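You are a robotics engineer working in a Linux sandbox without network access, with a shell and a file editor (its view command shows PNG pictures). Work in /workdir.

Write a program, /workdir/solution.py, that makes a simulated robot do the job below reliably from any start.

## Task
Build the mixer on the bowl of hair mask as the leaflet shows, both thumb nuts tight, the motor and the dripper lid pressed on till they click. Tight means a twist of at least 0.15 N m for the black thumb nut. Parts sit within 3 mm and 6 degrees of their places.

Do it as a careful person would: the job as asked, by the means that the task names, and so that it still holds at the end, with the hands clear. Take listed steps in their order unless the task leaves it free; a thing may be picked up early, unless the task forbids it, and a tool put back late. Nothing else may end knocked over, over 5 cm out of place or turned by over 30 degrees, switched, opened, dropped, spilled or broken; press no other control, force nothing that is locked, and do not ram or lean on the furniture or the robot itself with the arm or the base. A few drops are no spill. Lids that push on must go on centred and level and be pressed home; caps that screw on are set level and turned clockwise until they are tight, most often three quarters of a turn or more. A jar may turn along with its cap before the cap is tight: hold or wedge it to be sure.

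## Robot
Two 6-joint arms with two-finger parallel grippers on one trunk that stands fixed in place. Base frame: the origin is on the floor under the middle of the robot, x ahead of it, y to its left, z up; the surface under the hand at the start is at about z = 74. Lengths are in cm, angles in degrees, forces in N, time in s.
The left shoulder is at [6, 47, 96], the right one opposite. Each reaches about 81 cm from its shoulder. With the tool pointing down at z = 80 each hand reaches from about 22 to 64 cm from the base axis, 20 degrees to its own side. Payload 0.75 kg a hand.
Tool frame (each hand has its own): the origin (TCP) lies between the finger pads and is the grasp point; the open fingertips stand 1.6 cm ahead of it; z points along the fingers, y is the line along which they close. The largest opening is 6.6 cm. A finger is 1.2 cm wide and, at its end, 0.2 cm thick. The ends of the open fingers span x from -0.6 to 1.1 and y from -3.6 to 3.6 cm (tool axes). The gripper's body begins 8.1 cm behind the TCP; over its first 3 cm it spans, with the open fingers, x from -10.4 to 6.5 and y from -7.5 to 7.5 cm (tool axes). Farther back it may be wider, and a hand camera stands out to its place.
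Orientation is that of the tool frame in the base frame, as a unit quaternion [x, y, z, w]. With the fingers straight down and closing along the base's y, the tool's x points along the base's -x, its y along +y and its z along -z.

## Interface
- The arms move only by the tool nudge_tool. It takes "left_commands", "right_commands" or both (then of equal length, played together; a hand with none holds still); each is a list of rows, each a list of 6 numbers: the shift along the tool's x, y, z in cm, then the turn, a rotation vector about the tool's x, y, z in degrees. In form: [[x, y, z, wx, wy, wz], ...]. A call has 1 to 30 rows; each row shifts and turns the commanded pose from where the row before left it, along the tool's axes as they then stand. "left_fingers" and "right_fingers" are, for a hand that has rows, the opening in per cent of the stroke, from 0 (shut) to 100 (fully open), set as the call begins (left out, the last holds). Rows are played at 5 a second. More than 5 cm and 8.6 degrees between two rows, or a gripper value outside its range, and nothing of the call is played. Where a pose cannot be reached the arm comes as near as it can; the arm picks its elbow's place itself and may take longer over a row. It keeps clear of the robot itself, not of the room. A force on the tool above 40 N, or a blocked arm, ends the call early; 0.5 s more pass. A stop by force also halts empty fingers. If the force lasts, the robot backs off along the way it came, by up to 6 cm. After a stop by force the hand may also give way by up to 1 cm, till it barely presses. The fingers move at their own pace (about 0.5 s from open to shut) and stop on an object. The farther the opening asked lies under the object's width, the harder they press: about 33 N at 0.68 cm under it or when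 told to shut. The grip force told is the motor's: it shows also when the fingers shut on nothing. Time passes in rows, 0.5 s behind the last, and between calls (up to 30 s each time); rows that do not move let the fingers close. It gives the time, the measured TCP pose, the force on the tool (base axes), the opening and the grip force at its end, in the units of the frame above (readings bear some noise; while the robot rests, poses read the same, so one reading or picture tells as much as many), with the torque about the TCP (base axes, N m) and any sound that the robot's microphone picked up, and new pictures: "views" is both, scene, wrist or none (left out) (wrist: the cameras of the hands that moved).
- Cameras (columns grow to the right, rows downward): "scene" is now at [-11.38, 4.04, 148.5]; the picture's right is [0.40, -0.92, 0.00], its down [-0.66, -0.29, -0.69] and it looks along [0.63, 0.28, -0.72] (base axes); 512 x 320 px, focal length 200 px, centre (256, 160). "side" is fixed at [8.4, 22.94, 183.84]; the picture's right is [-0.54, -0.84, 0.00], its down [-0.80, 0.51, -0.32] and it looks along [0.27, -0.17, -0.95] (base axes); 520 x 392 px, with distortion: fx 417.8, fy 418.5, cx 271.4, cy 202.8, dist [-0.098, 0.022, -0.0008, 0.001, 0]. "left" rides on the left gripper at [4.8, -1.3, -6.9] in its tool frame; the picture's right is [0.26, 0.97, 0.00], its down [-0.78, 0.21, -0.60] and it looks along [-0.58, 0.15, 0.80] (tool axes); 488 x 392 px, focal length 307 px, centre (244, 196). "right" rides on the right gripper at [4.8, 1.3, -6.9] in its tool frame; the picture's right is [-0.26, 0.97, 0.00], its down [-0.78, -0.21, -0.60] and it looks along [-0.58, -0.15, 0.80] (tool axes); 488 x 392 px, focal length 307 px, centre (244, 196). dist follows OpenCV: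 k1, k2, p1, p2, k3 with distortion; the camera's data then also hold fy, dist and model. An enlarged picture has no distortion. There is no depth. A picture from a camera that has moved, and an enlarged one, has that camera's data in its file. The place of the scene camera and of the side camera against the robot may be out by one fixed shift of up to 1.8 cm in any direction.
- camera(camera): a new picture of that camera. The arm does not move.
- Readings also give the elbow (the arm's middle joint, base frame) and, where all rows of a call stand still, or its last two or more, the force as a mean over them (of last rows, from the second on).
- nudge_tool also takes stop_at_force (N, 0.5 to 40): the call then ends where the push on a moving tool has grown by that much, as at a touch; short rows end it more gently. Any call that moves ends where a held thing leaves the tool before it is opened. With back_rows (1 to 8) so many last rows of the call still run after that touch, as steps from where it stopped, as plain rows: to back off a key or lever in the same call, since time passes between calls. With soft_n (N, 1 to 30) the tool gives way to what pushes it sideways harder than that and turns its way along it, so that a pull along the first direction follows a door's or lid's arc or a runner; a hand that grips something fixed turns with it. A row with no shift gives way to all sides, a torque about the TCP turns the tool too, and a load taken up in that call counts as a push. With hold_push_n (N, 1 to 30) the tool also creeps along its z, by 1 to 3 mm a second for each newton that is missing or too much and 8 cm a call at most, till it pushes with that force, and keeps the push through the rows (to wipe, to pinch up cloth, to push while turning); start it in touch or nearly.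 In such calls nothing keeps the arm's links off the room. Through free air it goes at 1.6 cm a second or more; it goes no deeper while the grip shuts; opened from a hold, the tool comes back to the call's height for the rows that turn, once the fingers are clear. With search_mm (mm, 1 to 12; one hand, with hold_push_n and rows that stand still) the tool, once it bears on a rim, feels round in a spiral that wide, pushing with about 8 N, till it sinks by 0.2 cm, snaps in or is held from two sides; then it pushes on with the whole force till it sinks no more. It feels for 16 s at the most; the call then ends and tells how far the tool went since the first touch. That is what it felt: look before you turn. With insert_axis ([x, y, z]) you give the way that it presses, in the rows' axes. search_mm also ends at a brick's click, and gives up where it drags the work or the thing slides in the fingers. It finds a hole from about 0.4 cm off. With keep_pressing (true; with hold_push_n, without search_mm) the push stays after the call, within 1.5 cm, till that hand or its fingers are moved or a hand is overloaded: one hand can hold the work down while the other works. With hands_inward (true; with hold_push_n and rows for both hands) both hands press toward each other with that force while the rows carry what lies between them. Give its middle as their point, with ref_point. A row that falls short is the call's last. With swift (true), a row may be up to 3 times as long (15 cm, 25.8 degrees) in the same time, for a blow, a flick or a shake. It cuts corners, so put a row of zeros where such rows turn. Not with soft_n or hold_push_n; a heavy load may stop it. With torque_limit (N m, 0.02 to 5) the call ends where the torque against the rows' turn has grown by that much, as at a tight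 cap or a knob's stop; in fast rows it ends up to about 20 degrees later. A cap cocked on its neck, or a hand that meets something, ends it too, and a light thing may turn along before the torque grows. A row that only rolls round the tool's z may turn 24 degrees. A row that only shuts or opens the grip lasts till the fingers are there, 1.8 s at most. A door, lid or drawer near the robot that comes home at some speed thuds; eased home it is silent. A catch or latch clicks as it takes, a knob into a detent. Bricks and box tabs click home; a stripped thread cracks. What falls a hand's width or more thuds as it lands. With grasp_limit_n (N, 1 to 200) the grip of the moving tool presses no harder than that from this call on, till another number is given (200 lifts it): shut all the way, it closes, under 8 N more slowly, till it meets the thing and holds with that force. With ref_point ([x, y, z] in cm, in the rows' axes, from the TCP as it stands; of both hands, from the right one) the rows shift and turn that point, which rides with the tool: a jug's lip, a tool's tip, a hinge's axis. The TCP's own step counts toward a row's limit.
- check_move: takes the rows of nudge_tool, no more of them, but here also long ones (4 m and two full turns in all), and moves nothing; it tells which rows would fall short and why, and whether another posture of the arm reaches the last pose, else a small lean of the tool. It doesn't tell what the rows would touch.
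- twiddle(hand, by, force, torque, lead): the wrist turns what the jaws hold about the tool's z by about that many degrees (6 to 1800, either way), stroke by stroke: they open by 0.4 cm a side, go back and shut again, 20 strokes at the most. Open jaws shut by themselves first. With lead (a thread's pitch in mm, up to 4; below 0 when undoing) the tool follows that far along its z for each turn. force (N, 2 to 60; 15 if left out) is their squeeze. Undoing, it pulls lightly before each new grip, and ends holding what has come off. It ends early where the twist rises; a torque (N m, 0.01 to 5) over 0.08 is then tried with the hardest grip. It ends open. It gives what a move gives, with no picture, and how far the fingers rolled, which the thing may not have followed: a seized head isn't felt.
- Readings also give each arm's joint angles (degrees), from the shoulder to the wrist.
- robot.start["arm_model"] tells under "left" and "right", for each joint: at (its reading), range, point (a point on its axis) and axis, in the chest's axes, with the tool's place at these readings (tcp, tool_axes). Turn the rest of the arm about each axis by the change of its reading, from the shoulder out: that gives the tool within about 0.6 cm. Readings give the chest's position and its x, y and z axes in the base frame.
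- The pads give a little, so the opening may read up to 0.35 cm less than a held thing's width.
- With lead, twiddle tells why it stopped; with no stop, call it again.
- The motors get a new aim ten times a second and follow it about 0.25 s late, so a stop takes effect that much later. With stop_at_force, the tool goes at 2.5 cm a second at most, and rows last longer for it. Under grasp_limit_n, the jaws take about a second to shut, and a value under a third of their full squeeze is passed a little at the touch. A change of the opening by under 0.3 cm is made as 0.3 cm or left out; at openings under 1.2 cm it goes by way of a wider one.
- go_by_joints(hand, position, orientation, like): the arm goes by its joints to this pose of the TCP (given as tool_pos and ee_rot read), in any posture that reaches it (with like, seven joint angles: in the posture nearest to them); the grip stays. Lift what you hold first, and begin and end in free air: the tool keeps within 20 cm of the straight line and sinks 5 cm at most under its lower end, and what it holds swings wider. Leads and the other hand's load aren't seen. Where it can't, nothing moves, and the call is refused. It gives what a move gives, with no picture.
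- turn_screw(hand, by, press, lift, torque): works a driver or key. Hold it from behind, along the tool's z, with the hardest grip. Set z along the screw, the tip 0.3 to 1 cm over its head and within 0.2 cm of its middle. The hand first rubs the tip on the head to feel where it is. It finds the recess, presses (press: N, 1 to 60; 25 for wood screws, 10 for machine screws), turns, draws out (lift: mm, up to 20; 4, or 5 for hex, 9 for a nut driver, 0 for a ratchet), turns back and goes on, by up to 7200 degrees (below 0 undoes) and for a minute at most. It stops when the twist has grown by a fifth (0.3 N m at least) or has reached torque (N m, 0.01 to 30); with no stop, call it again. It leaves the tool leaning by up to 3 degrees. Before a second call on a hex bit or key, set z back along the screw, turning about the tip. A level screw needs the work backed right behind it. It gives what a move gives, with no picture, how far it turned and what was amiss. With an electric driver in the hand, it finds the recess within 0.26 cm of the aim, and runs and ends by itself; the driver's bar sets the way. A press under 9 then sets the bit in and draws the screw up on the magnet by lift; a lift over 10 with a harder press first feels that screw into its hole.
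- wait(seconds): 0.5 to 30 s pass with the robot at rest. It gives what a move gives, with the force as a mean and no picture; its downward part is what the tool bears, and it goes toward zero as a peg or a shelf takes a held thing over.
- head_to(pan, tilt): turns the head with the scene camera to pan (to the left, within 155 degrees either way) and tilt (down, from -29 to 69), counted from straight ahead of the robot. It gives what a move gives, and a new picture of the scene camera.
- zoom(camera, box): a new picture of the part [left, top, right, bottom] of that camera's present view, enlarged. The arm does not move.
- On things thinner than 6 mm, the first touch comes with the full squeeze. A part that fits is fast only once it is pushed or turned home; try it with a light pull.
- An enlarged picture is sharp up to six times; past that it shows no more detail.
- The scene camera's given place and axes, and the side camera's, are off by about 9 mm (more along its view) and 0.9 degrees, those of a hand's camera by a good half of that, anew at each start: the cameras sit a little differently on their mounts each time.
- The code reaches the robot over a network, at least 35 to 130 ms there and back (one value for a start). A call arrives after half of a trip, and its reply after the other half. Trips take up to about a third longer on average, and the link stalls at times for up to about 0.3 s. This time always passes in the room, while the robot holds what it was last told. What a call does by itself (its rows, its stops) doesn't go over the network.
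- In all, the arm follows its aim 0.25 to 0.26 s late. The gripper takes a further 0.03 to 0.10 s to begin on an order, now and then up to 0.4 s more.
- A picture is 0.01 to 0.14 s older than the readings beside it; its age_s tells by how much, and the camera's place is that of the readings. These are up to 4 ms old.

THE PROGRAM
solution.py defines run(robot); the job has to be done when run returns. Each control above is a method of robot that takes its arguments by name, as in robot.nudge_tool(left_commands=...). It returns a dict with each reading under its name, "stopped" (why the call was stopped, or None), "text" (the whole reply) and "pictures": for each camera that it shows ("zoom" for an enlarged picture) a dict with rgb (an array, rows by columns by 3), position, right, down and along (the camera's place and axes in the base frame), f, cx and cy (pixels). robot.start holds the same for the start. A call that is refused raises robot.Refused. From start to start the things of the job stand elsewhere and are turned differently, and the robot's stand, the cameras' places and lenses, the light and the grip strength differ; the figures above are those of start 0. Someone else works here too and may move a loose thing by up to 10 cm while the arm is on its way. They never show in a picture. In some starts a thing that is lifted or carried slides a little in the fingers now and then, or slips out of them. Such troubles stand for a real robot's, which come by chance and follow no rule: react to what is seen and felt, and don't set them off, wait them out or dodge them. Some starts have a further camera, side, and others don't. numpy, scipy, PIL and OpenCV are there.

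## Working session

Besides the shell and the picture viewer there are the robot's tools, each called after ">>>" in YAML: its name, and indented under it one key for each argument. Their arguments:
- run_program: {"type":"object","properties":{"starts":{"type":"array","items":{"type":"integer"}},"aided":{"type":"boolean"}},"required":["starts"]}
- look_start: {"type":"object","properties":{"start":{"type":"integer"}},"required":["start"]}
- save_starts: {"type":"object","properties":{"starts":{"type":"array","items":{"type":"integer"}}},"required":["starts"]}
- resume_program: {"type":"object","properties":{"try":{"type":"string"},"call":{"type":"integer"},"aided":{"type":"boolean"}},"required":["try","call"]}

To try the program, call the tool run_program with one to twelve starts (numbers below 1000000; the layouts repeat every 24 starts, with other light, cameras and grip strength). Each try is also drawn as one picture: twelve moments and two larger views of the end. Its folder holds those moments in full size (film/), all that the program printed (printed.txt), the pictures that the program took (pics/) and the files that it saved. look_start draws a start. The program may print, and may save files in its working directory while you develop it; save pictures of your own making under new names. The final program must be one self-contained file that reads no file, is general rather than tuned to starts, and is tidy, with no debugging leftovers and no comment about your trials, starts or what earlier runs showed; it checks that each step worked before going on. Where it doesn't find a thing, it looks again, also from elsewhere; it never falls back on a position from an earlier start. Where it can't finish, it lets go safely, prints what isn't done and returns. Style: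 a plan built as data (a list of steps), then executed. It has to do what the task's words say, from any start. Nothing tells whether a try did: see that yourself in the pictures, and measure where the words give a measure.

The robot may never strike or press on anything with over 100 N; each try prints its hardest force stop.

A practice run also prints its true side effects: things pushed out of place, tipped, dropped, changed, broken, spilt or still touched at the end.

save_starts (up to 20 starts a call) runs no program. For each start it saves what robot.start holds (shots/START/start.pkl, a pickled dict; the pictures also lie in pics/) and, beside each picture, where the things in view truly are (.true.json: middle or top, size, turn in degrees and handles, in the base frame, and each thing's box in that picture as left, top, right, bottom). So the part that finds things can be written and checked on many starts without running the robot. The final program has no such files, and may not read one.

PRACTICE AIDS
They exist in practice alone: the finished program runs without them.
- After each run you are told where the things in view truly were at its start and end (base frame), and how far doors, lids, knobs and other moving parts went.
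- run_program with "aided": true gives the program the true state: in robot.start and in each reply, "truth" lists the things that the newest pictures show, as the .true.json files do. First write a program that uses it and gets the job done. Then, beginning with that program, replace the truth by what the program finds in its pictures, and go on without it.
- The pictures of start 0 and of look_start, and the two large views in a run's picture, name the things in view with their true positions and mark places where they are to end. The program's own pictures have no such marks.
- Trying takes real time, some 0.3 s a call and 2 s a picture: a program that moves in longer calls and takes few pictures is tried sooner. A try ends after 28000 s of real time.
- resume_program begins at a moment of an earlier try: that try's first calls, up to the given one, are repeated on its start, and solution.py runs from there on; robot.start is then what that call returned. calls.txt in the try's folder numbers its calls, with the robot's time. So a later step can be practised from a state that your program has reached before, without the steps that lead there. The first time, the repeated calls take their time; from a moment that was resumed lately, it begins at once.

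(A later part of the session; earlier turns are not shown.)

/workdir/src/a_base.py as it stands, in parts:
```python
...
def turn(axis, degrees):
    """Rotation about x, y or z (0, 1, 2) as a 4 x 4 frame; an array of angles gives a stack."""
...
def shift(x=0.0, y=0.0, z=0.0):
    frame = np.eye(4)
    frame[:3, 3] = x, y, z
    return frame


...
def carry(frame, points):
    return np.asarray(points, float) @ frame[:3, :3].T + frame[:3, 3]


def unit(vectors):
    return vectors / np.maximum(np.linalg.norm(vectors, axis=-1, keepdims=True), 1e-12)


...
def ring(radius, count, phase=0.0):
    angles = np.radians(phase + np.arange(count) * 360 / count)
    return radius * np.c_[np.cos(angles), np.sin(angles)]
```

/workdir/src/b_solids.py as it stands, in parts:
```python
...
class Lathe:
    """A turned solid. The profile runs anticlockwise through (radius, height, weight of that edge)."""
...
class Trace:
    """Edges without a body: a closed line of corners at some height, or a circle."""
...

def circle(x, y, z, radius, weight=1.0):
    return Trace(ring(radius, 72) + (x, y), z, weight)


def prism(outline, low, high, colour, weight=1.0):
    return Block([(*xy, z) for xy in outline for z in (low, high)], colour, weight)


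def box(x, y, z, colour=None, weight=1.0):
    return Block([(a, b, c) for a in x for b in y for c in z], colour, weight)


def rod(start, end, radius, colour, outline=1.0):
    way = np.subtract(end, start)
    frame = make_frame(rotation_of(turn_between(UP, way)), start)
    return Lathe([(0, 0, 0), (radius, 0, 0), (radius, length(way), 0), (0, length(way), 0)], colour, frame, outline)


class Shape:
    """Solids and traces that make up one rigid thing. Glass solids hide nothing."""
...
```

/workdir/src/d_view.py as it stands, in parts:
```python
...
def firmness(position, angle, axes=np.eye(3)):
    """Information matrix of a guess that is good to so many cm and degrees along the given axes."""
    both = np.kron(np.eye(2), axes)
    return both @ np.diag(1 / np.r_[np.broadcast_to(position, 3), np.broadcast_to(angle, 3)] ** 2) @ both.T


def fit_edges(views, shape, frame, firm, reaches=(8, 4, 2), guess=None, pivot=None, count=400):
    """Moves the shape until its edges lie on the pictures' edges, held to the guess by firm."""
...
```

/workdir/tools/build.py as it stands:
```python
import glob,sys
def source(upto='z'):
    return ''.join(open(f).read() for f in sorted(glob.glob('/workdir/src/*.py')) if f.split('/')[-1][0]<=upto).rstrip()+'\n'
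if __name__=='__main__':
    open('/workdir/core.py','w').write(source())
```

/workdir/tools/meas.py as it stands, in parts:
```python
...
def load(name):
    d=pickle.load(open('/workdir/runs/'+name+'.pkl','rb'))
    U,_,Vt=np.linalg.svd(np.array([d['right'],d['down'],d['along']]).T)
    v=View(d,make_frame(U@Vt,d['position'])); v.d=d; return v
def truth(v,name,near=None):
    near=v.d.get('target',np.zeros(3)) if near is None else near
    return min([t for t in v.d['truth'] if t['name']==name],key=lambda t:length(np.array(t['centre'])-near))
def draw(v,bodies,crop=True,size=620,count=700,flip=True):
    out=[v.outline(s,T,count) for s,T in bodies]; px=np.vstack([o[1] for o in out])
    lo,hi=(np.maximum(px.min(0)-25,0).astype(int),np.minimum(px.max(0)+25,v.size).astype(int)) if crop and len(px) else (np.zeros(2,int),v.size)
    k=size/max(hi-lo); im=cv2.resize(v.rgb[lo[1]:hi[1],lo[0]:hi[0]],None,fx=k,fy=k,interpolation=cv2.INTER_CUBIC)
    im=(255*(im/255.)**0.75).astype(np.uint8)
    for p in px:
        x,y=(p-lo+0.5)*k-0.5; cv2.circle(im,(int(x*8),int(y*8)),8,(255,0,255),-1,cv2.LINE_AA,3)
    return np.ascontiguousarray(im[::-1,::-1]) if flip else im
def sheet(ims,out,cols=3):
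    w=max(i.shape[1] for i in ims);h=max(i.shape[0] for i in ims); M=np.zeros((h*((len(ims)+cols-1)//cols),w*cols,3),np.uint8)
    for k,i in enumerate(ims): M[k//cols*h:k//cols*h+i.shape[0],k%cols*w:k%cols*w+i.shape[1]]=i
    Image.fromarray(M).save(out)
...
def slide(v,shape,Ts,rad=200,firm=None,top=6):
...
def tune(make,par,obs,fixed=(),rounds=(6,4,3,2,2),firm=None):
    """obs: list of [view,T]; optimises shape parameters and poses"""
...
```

View /workdir/v/a.png

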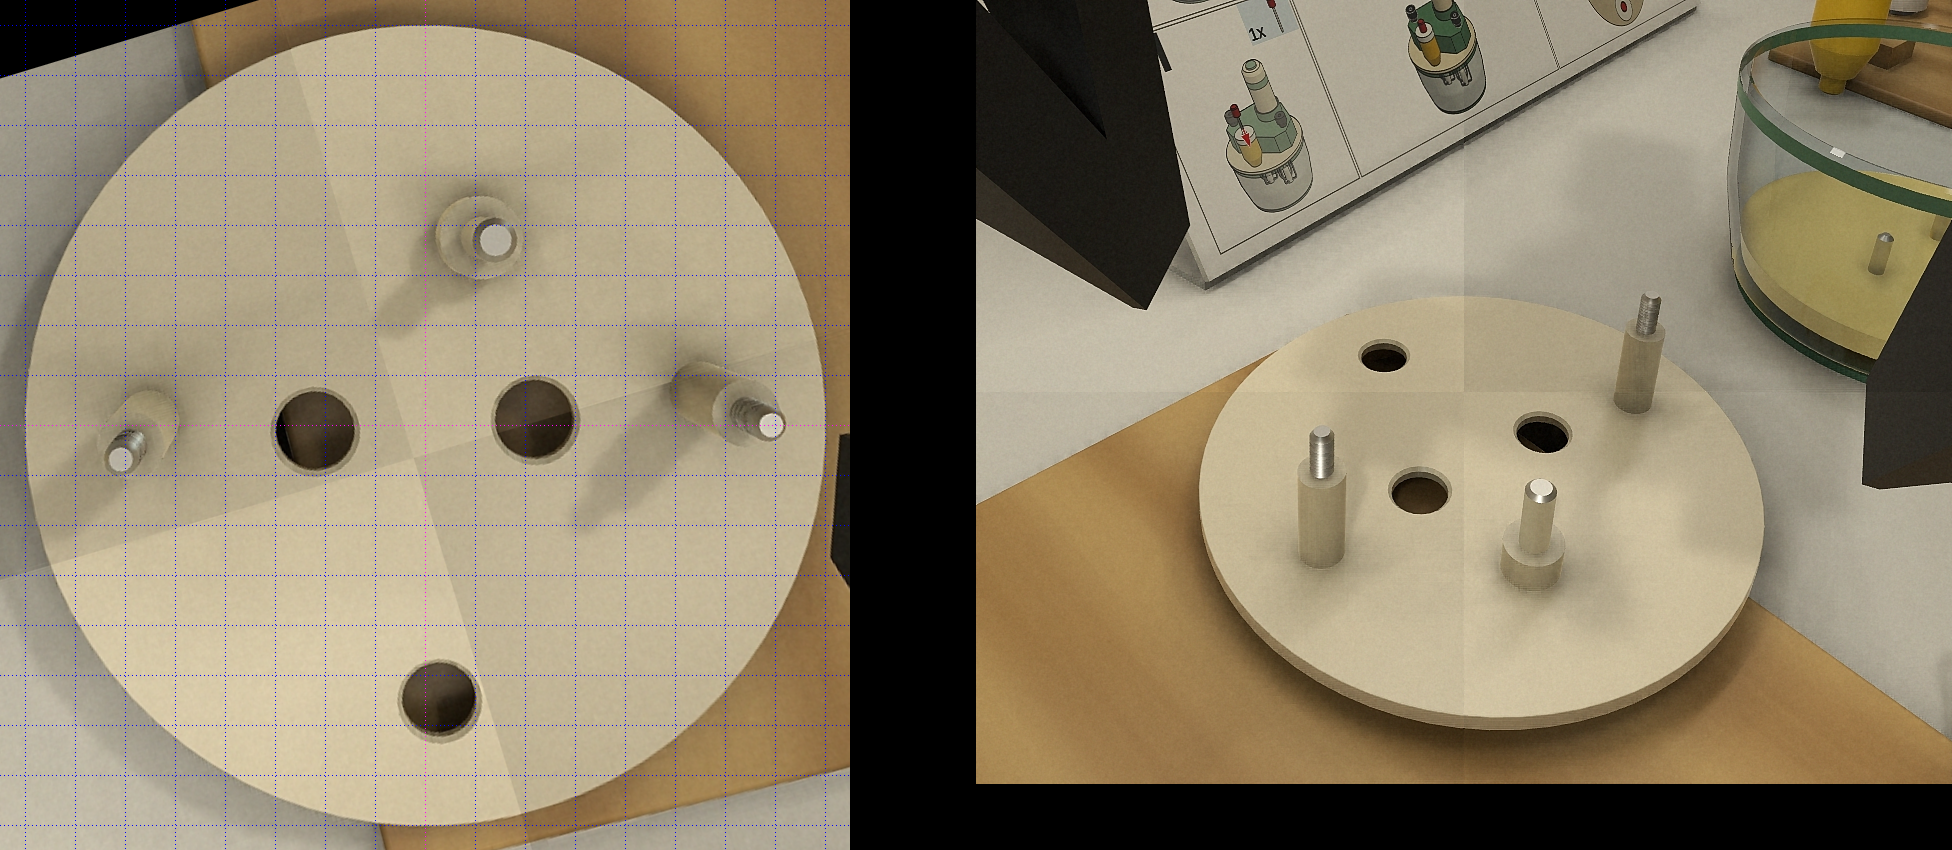

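```bash
cd /workdir; python3 - <<'E'
s=open('src/b_solids.py').read()
s=s.replace('''def circle(x, y, z, radius, weight=1.0):''','''class Bore(Trace):
    """A round hole in a level face; rims are (radius, depth, weight), from the face down."""

    def __init__(self, x, y, z, rims):
        super().__init__(ring(rims[0][0], 8) + (x, y), z)
        self.middle, self.rims = np.array([x, y, z]), rims

    def edges(self, eye, spacing):
        eye, found = eye - self.middle, []
        for k, (radius, depth, weight) in enumerate(self.rims if eye[2] > 0 else ()):
            xy = ring(1.0, max(int(2 * np.pi * radius / spacing), 12), 7.0)
            points = np.c_[radius * xy, np.full(len(xy), -depth)]
            keep = np.ones(len(xy), bool)
            for wide, level, _ in self.rims[:k]:
                keep &= np.linalg.norm(points[:, :2] + (eye - points)[:, :2] * (depth - level) / (eye[2] + depth), axis=1) < wide
            points = points + (eye - points) * depth / (eye[2] + depth) + self.middle
            found.append((points[keep], np.c_[-xy[:, 1], xy[:, 0], 0 * xy[:, 0]][keep], np.full(keep.sum(), weight)))
        return found


def circle(x, y, z, radius, weight=1.0):''')
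open('src/b_solids.py','w').write(s)
E
python3 tools/build.py
cat > tools/models.py <<'E'
import sys; sys.path.insert(0,'/workdir/tools')
from meas import *
def lid(t,hx,hr,hb,hc,dy,dr,db,px,py,pr,ph,sr,sh,sc,bx,by,br,bh,cr,ch,cc):
    post=[(0,0,0),(pr,0,.5),(pr,ph,.5),(sr,ph,.5),(sr,sh-sc,.3),(sr-sc,sh,1),(0,sh,0)]
    return Shape(Lathe([(0,-t,0),(8,-t,.5),(8,0,1),(0,0,0)],'cream'),*[Bore(s*hx,0,0,[(hr,0,.7),(hb,hc,1),(hb,t,1)]) for s in(1,-1)],Bore(0,dy,0,[(dr,0,.7),(db,hc,1),(db,t,1)]),
      *[Lathe(post,'cream',shift(s*px,py)) for s in (1,-1)],Lathe([(0,0,0),(br,0,.5),(br,bh,.5),(cr,bh,.5),(cr,ch-cc,.5),(cr-cc,ch,1),(0,ch,0)],'cream',shift(bx,by)))
lid.p=dict(t=.4,hx=2.2,hr=.88,hb=.78,hc=.1,dy=-5.5,dr=.82,db=.72,px=5.5,py=.5,pr=.6,ph=3.0,sr=.3,sh=4.4,sc=.08,bx=1.1,by=3.5,br=.8,bh=1.0,cr=.42,ch=3.0,cc=.12); lid.z=1.0-2.7
def bowl(R,z1,z2,ri,cr,cz,px,pr,ph,pc,fr):
    return Shape(Lathe([(0,0,0),(fr,0,.5),(R,z1,1),(R,z2,1),(7.8,8.8,.3),(ri,8.8,.3),(cr,cz,1),(0,cz,0)],'glass',outline=0),
       *[Lathe([(0,cz,0),(pr,cz,.5),(pr,ph-pc,.5),(pr-pc*.8,ph,1),(0,ph,0)],'steel',shift(s*px)) for s in (1,-1)])
bowl.p=dict(R=7.8,z1=8.05,z2=8.5,ri=7.5,cr=6.3,cz=2.0,px=2.2,pr=.27,ph=3.9,pc=.2,fr=6.0); bowl.z=-4.4
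def beater(hr,h1,h2,sr,c,wr,z0,z1,z2,z3,w):
    wires=[rod(carry(turn(2,a),p),carry(turn(2,a),q),w,'steel',.6) for a in (0,90,180,270) for p,q in [((hr,0,z0),(wr,0,z1)),((wr,0,z1),(wr,0,z2)),((wr,0,z2),(sr,0,z3))]]
    return Shape(Lathe([(0,0,0),(hr,0,1),(hr,h1,.5),(sr,h2,.3),(sr,10.4-c,.5),(sr-c,10.4,1),(0,10.4,0)],'steel'),*wires)
beater.p=dict(hr=.6,h1=2.4,h2=2.9,sr=.3,c=.13,wr=2.0,z0=.4,z1=.8,z2=4.4,z3=5.9,w=.1); beater.z=-5.2
def bush(R,nr,z1,c,hr):
    return Shape(Lathe([(hr,0,.5),(nr-c,0,.5),(nr,c,.5),(nr,z1,.5),(R,z1,1),(R,1.4,1),(hr,1.4,1)],'grey'))
bush.p=dict(R=1.1,nr=.75,z1=.5,c=.12,hr=.33); bush.z=-.7
def teeth(n,root,tip,wr,wt):
    return np.vstack([carry(turn(2,360*k/n),[(root,-wr,0),(tip,-wt,0),(tip,wt,0),(root,wr,0)])[:,:2] for k in range(n)])
def orange(root,tip,wr,wt,z1,hr,br,n=28):
    return Shape(Lathe([(br,0,0),(root,0,0),(root,z1,0),(hr,z1,.5),(hr,1.6,1),(br,1.6,1)],'orange'),Trace(teeth(n,root,tip,wr,wt),z1))
orange.p=dict(root=1.87,tip=2.17,wr=.14,wt=.06,z1=.7,hr=.85,br=.33); orange.z=-.8
def blue(root,tip,wr,wt,z1,hr,br,ph,n=20):
    return Shape(Lathe([(0,0,0),(root,0,0),(root,z1,0),(0,z1,0)],'blue'),prism(ring(hr,6,ph*50),z1,2.6,'blue'),Trace(ring(br,6,ph*50),2.6),Trace(teeth(n,root,tip,wr,wt),z1))
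blue.p=dict(root=1.25,tip=1.56,wr=.13,wt=.06,z1=.7,hr=.72,br=.42,ph=0); blue.z=-1.3
def nut(R,nr,z1,z2,r2,hr,hb):
    return Shape(Lathe([(hr,.1,.5),(hb,0,.5),(nr,0,1),(nr,z1,.5),(r2,z1,.3),(R,z2,.7),(R,2.0,1),(hr,2.0,1)],'black'))
nut.p=dict(R=1.08,nr=.7,z1=.7,z2=.82,r2=.95,hr=.33,hb=.43); nut.z=-1.0
def motor(c,b1,b2,z1,r1,z2,br,bz,rr):
    return Shape(Lathe([(0,.8,0),(rr,.8,0),(rr,0,.7),(2.2-c,0,.5),(2.2,c,.7),(2.2,b1,1),(2.2,b2,1),(2.2,z1,.3),(r1,z2,.5),(br,z2,1),(br,bz,.7),(0,9.8,0)],'cream'))
motor.p=dict(c=.15,b1=6.3,b2=7.4,z1=8.7,r1=1.7,z2=9.4,br=1.0,bz=9.7,rr=.95); motor.z=-4.9
def dripper(c,nr,z1,r1,z2,ri,hr):
    return Shape(Lathe([(hr,0,1),(nr-c,0,.5),(nr,c,.5),(nr,z1,.7),(r1,z1,1),(1.9,z2,.5),(1.9,6.2,1),(ri,6.2,1),(ri,3.2,0),(hr,1.2,0)],'yellow'))
dripper.p=dict(c=.1,nr=.68,z1=1.1,r1=1.05,z2=3.0,ri=1.65,hr=.25); dripper.z=-3.1
def cap(z1,hr,hb,hc,nr):
    return Shape(Lathe([(hb,0,0),(nr,0,.5),(nr,z1,0),(2.0,z1,1),(2.0,1.5,1),(hr,1.5,.7),(hb,1.5-hc,1)],'white'))
cap.p=dict(z1=.5,hr=.48,hb=.27,hc=.22,nr=1.6); cap.z=-.75
def pin(z1,c,r1,w,zb):
    return Shape(Lathe([(0,z1,0),(.75,z1,1),(.75,7.2-c,.7),(r1,7.2,.7),(0,7.2,0)],'red'),box((-w,w),(-w,w),(zb,z1),'wood'))
pin.p=dict(z1=5.55,c=.15,r1=.6,w=1.0,zb=-.25); pin.z=-3.6
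if __name__=='__main__':
    jobs={'lid':('bowl lid',['0/bowl_lid']),'bowl':('mixer bowl',['0/mixer_bowl','16/mixer_bowl']),'beater':('wire beater',['0/wire_beater','3/wire_beater']),'bush':('grey bush',['0/grey_bush','4/grey_bush']),
      'orange':('orange gear',['0/orange_gear']),'blue':('blue gear',['0/blue_gear','4/blue_gear']),'nut':('black thumb nut',['0/black_nut','14/black_nut']),'motor':('cordless motor',['0/cordless_motor','4/cordless_motor','6/cordless_motor']),
      'dripper':('oil dripper',['4/oil_dripper','14/oil_dripper']),'cap':('dripper lid',['0/dripper_lid']),'pin':('red drip pin',['0/red_pin'])}
    import os
    ims=[]
    for nm in sys.argv[1:]:
        mk=globals()[nm]; tn,files=jobs[nm]; obs=[]; sh=mk(**mk.p)
        for f in files:
            for k in '012':
                if not os.path.exists('/workdir/runs/008_start'+f+k+'.pkl'): continue
                v=load('008_start'+f+k); t=truth(v,tn); c=np.array(t['centre'])
                if t['tilt'] in (0,180): Rs=[turn(2,t['yaw']+d)@turn(0,t['tilt']) for d in ((-4,-2,0,2,4,6) if nm in('orange','blue','lid','bowl','beater') else (0,))]
                else: Rs=[turn(2,a)@turn(1,t['tilt'])@turn(2,45) for a in range(0,360,8)]
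                Ts=[shift(*(c+d*unit(c-v.eye)))@R@shift(0,0,mk.z) for R in Rs for d in ((-.7,0,.7) if len(Rs)<10 else (0,))]
                ft=slide(v,sh,Ts,rad=int(v.f*0.08)); obs.append([v,ft.frame]); print(f+k,'%.2f'%ft.score,end='; ')
        p=tune(mk,mk.p,obs,fixed={'bush':['R'],'nut':['R'],'orange':['tip'],'blue':['tip'],'bowl':['R','px']}.get(nm,()),rounds=(8,8,6,6,4,3,2,2)); sh=mk(**p)
        print(nm,['%.2f'%fit_edges([v],sh,T,firmness(1,3),(2,)).score for v,T in obs])
        ims+=[draw(v,[(sh,T)],size=380) for v,T in obs[1:]]
    sheet(ims,'/workdir/v/a.png',5)
E
time python3 tools/models.py lid bowl beater bush
```

```text
0/bowl_lid0 0.57; 0/bowl_lid1 0.47; 0/bowl_lid2 0.42; t=0.454(4) hx=2.203(3) hr=0.806(3) hb=0.895(5) hc=0.190(7) dy=-5.455(7) dr=0.731(5) db=0.914(10) px=5.510(2) py=0.396(3) pr=0.588(1) ph=2.822(8) sr=0.291(2) sh=4.128(7) sc=0.095(4) bx=1.198(4) by=3.719(4) br=0.794(3) bh=0.912(11) cr=0.399(2) ch=3.242(17) cc=0.089(11)
lid ['0.74', '0.65', '0.63']
0/mixer_bowl0 0.29; 0/mixer_bowl1 0.25; 0/mixer_bowl2 0.25; 16/mixer_bowl0 0.31; 16/mixer_bowl1 0.29; 16/mixer_bowl2 0.26; z1=7.997(2) z2=8.598(2) ri=7.405(1) cr=6.536(1) cz=2.134(3) pr=0.298(2) ph=3.717(6) pc=0.196(4) fr=6.013(3)
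bowl ['0.49', '0.53', '0.50', '0.56', '0.29', '0.53']
0/wire_beater0 0.38; 0/wire_beater1 0.38; 0/wire_beater2 0.40; 3/wire_beater0 0.34; 3/wire_beater1 0.47; 3/wire_beater2 0.37; hr=0.628(1) h1=2.554(6) h2=3.030(10) sr=0.303(0) c=0.133(3) wr=1.929(2) z0=0.436(6) z1=0.819(7) z2=4.547(5) z3=5.977(5) w=0.094(0)
beater ['0.41', '0.49', '0.50', '0.42', '0.52', '0.45']
0/grey_bush0 0.64; 0/grey_bush1 0.75; 0/grey_bush2 0.78; 4/grey_bush0 0.70; 4/grey_bush1 0.72; 4/grey_bush2 0.78; nr=0.757(1) z1=0.490(1) c=0.119(1) hr=0.323(0)
bush ['0.69', '0.78', '0.81', '0.75', '0.72', '0.80']
real	0m16.307s
user	0m20.691s
sys	0m0.724s
```

View /workdir/v/a.png

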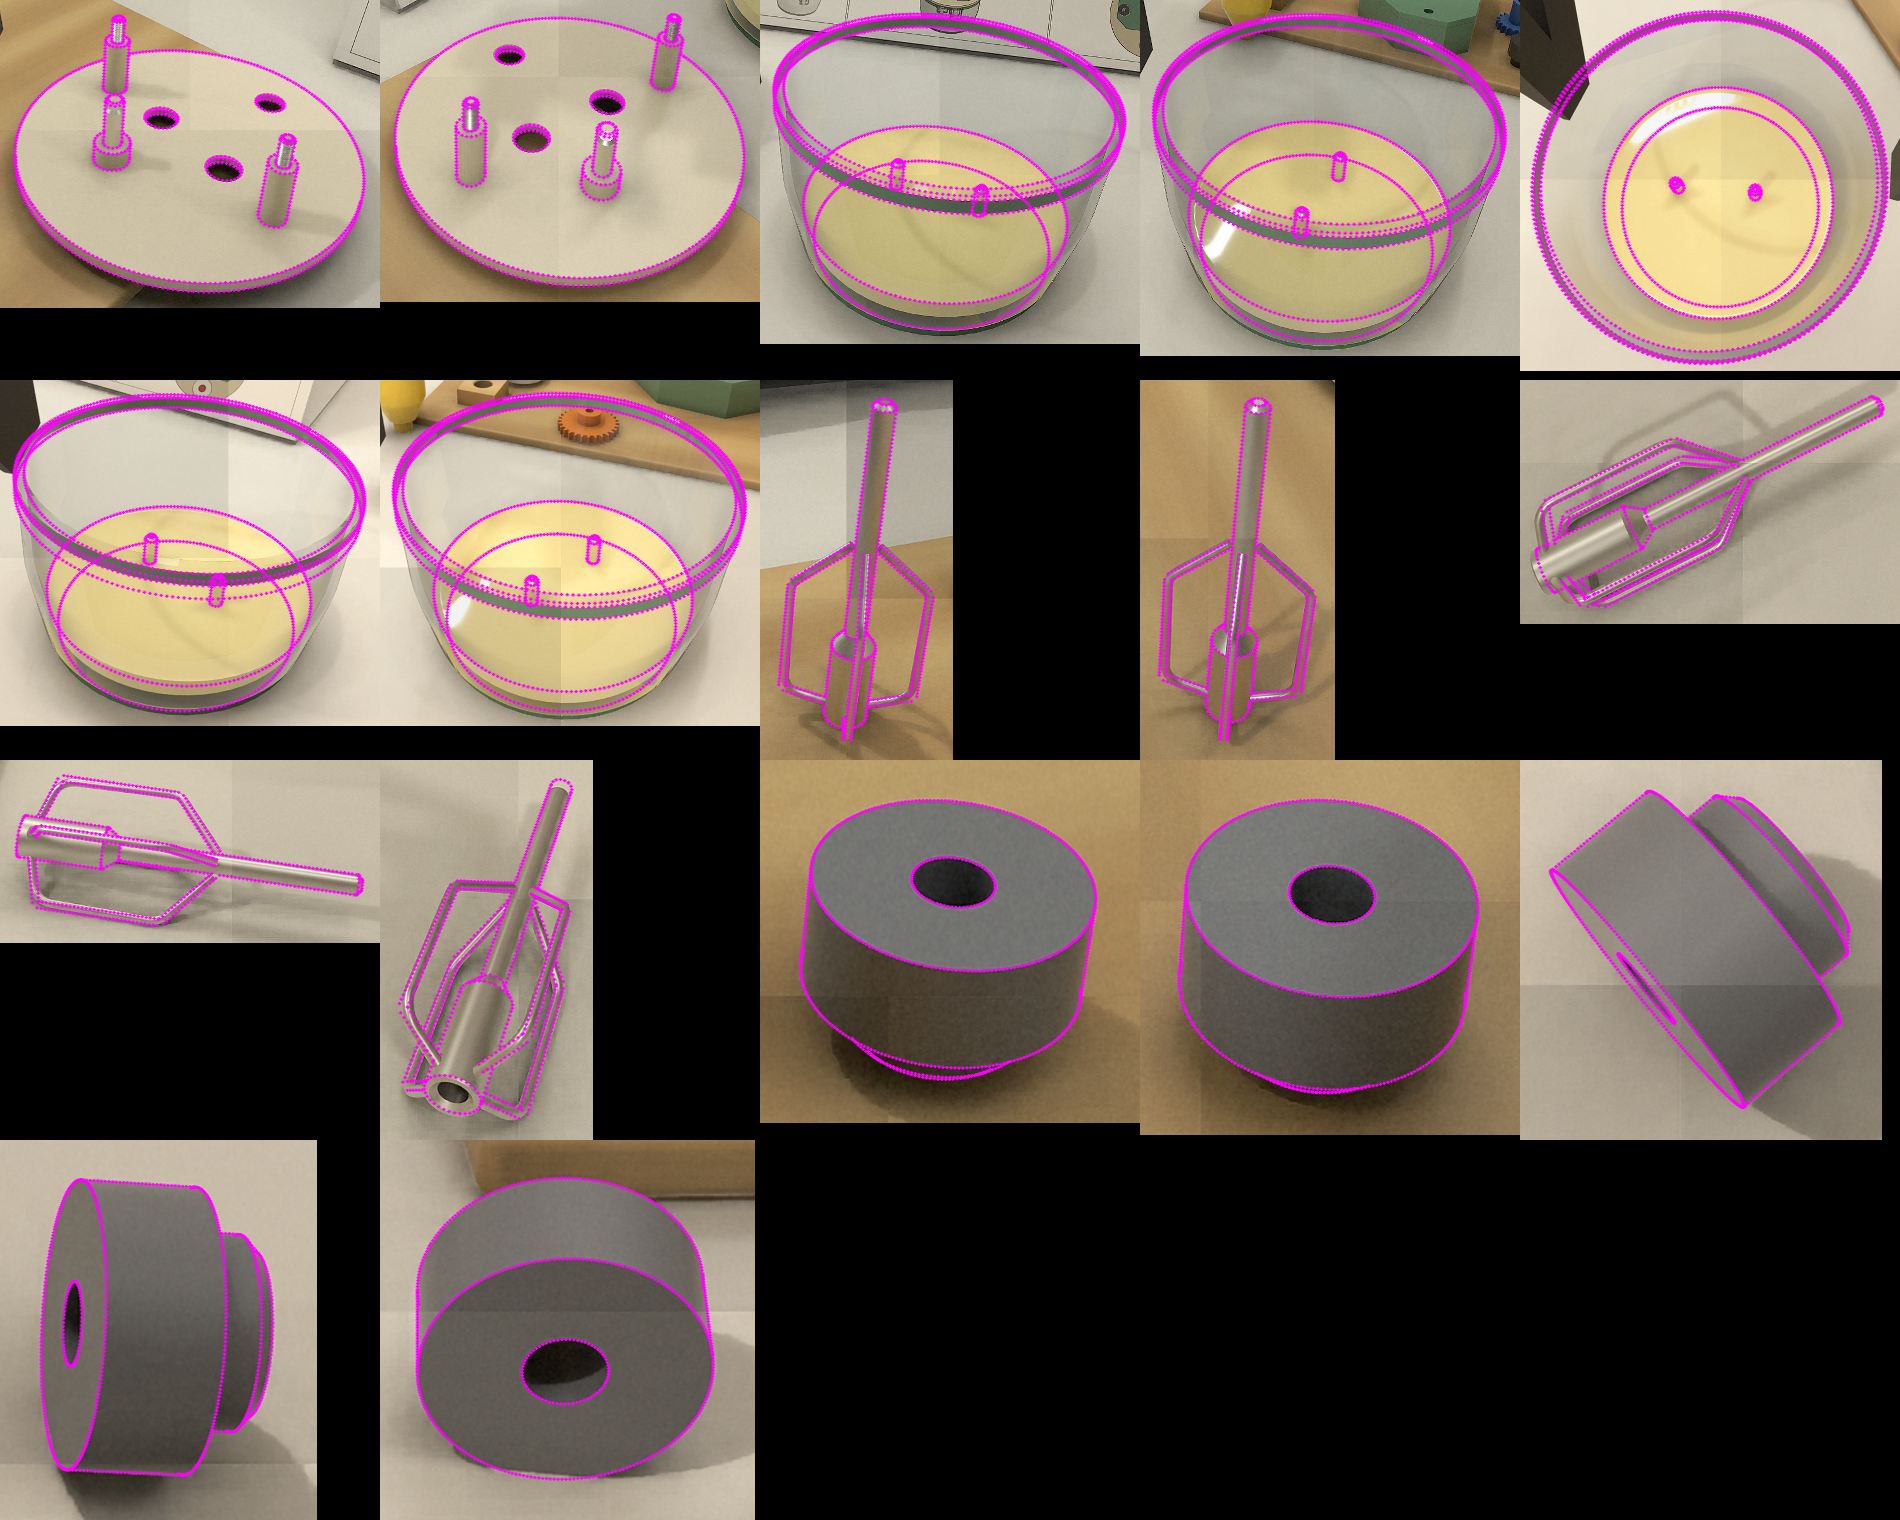

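```bash
cd /workdir; ls; ls src tools runs | head -80; wc -l src/*.py tools/*.py kin0.py
```

```text
__pycache__
core.py
dev.py
kin0.py
pics
runs
shots
solution.py
src
start0
tools
v
runs:
002_start1
003_start0
004_start0
005_start0
006_start0
007_start0
007_start4
007_start7
008_start0
008_start14
008_start16
008_start3
008_start4
008_start6

src:
a_base.py
b_solids.py
d_view.py

tools:
build.py
meas.py
models.py
mont.py
  108 src/a_base.py
  208 src/b_solids.py
  130 src/d_view.py
    5 tools/build.py
   67 tools/meas.py
   61 tools/models.py
   15 tools/mont.py
   83 kin0.py
  677 total
```

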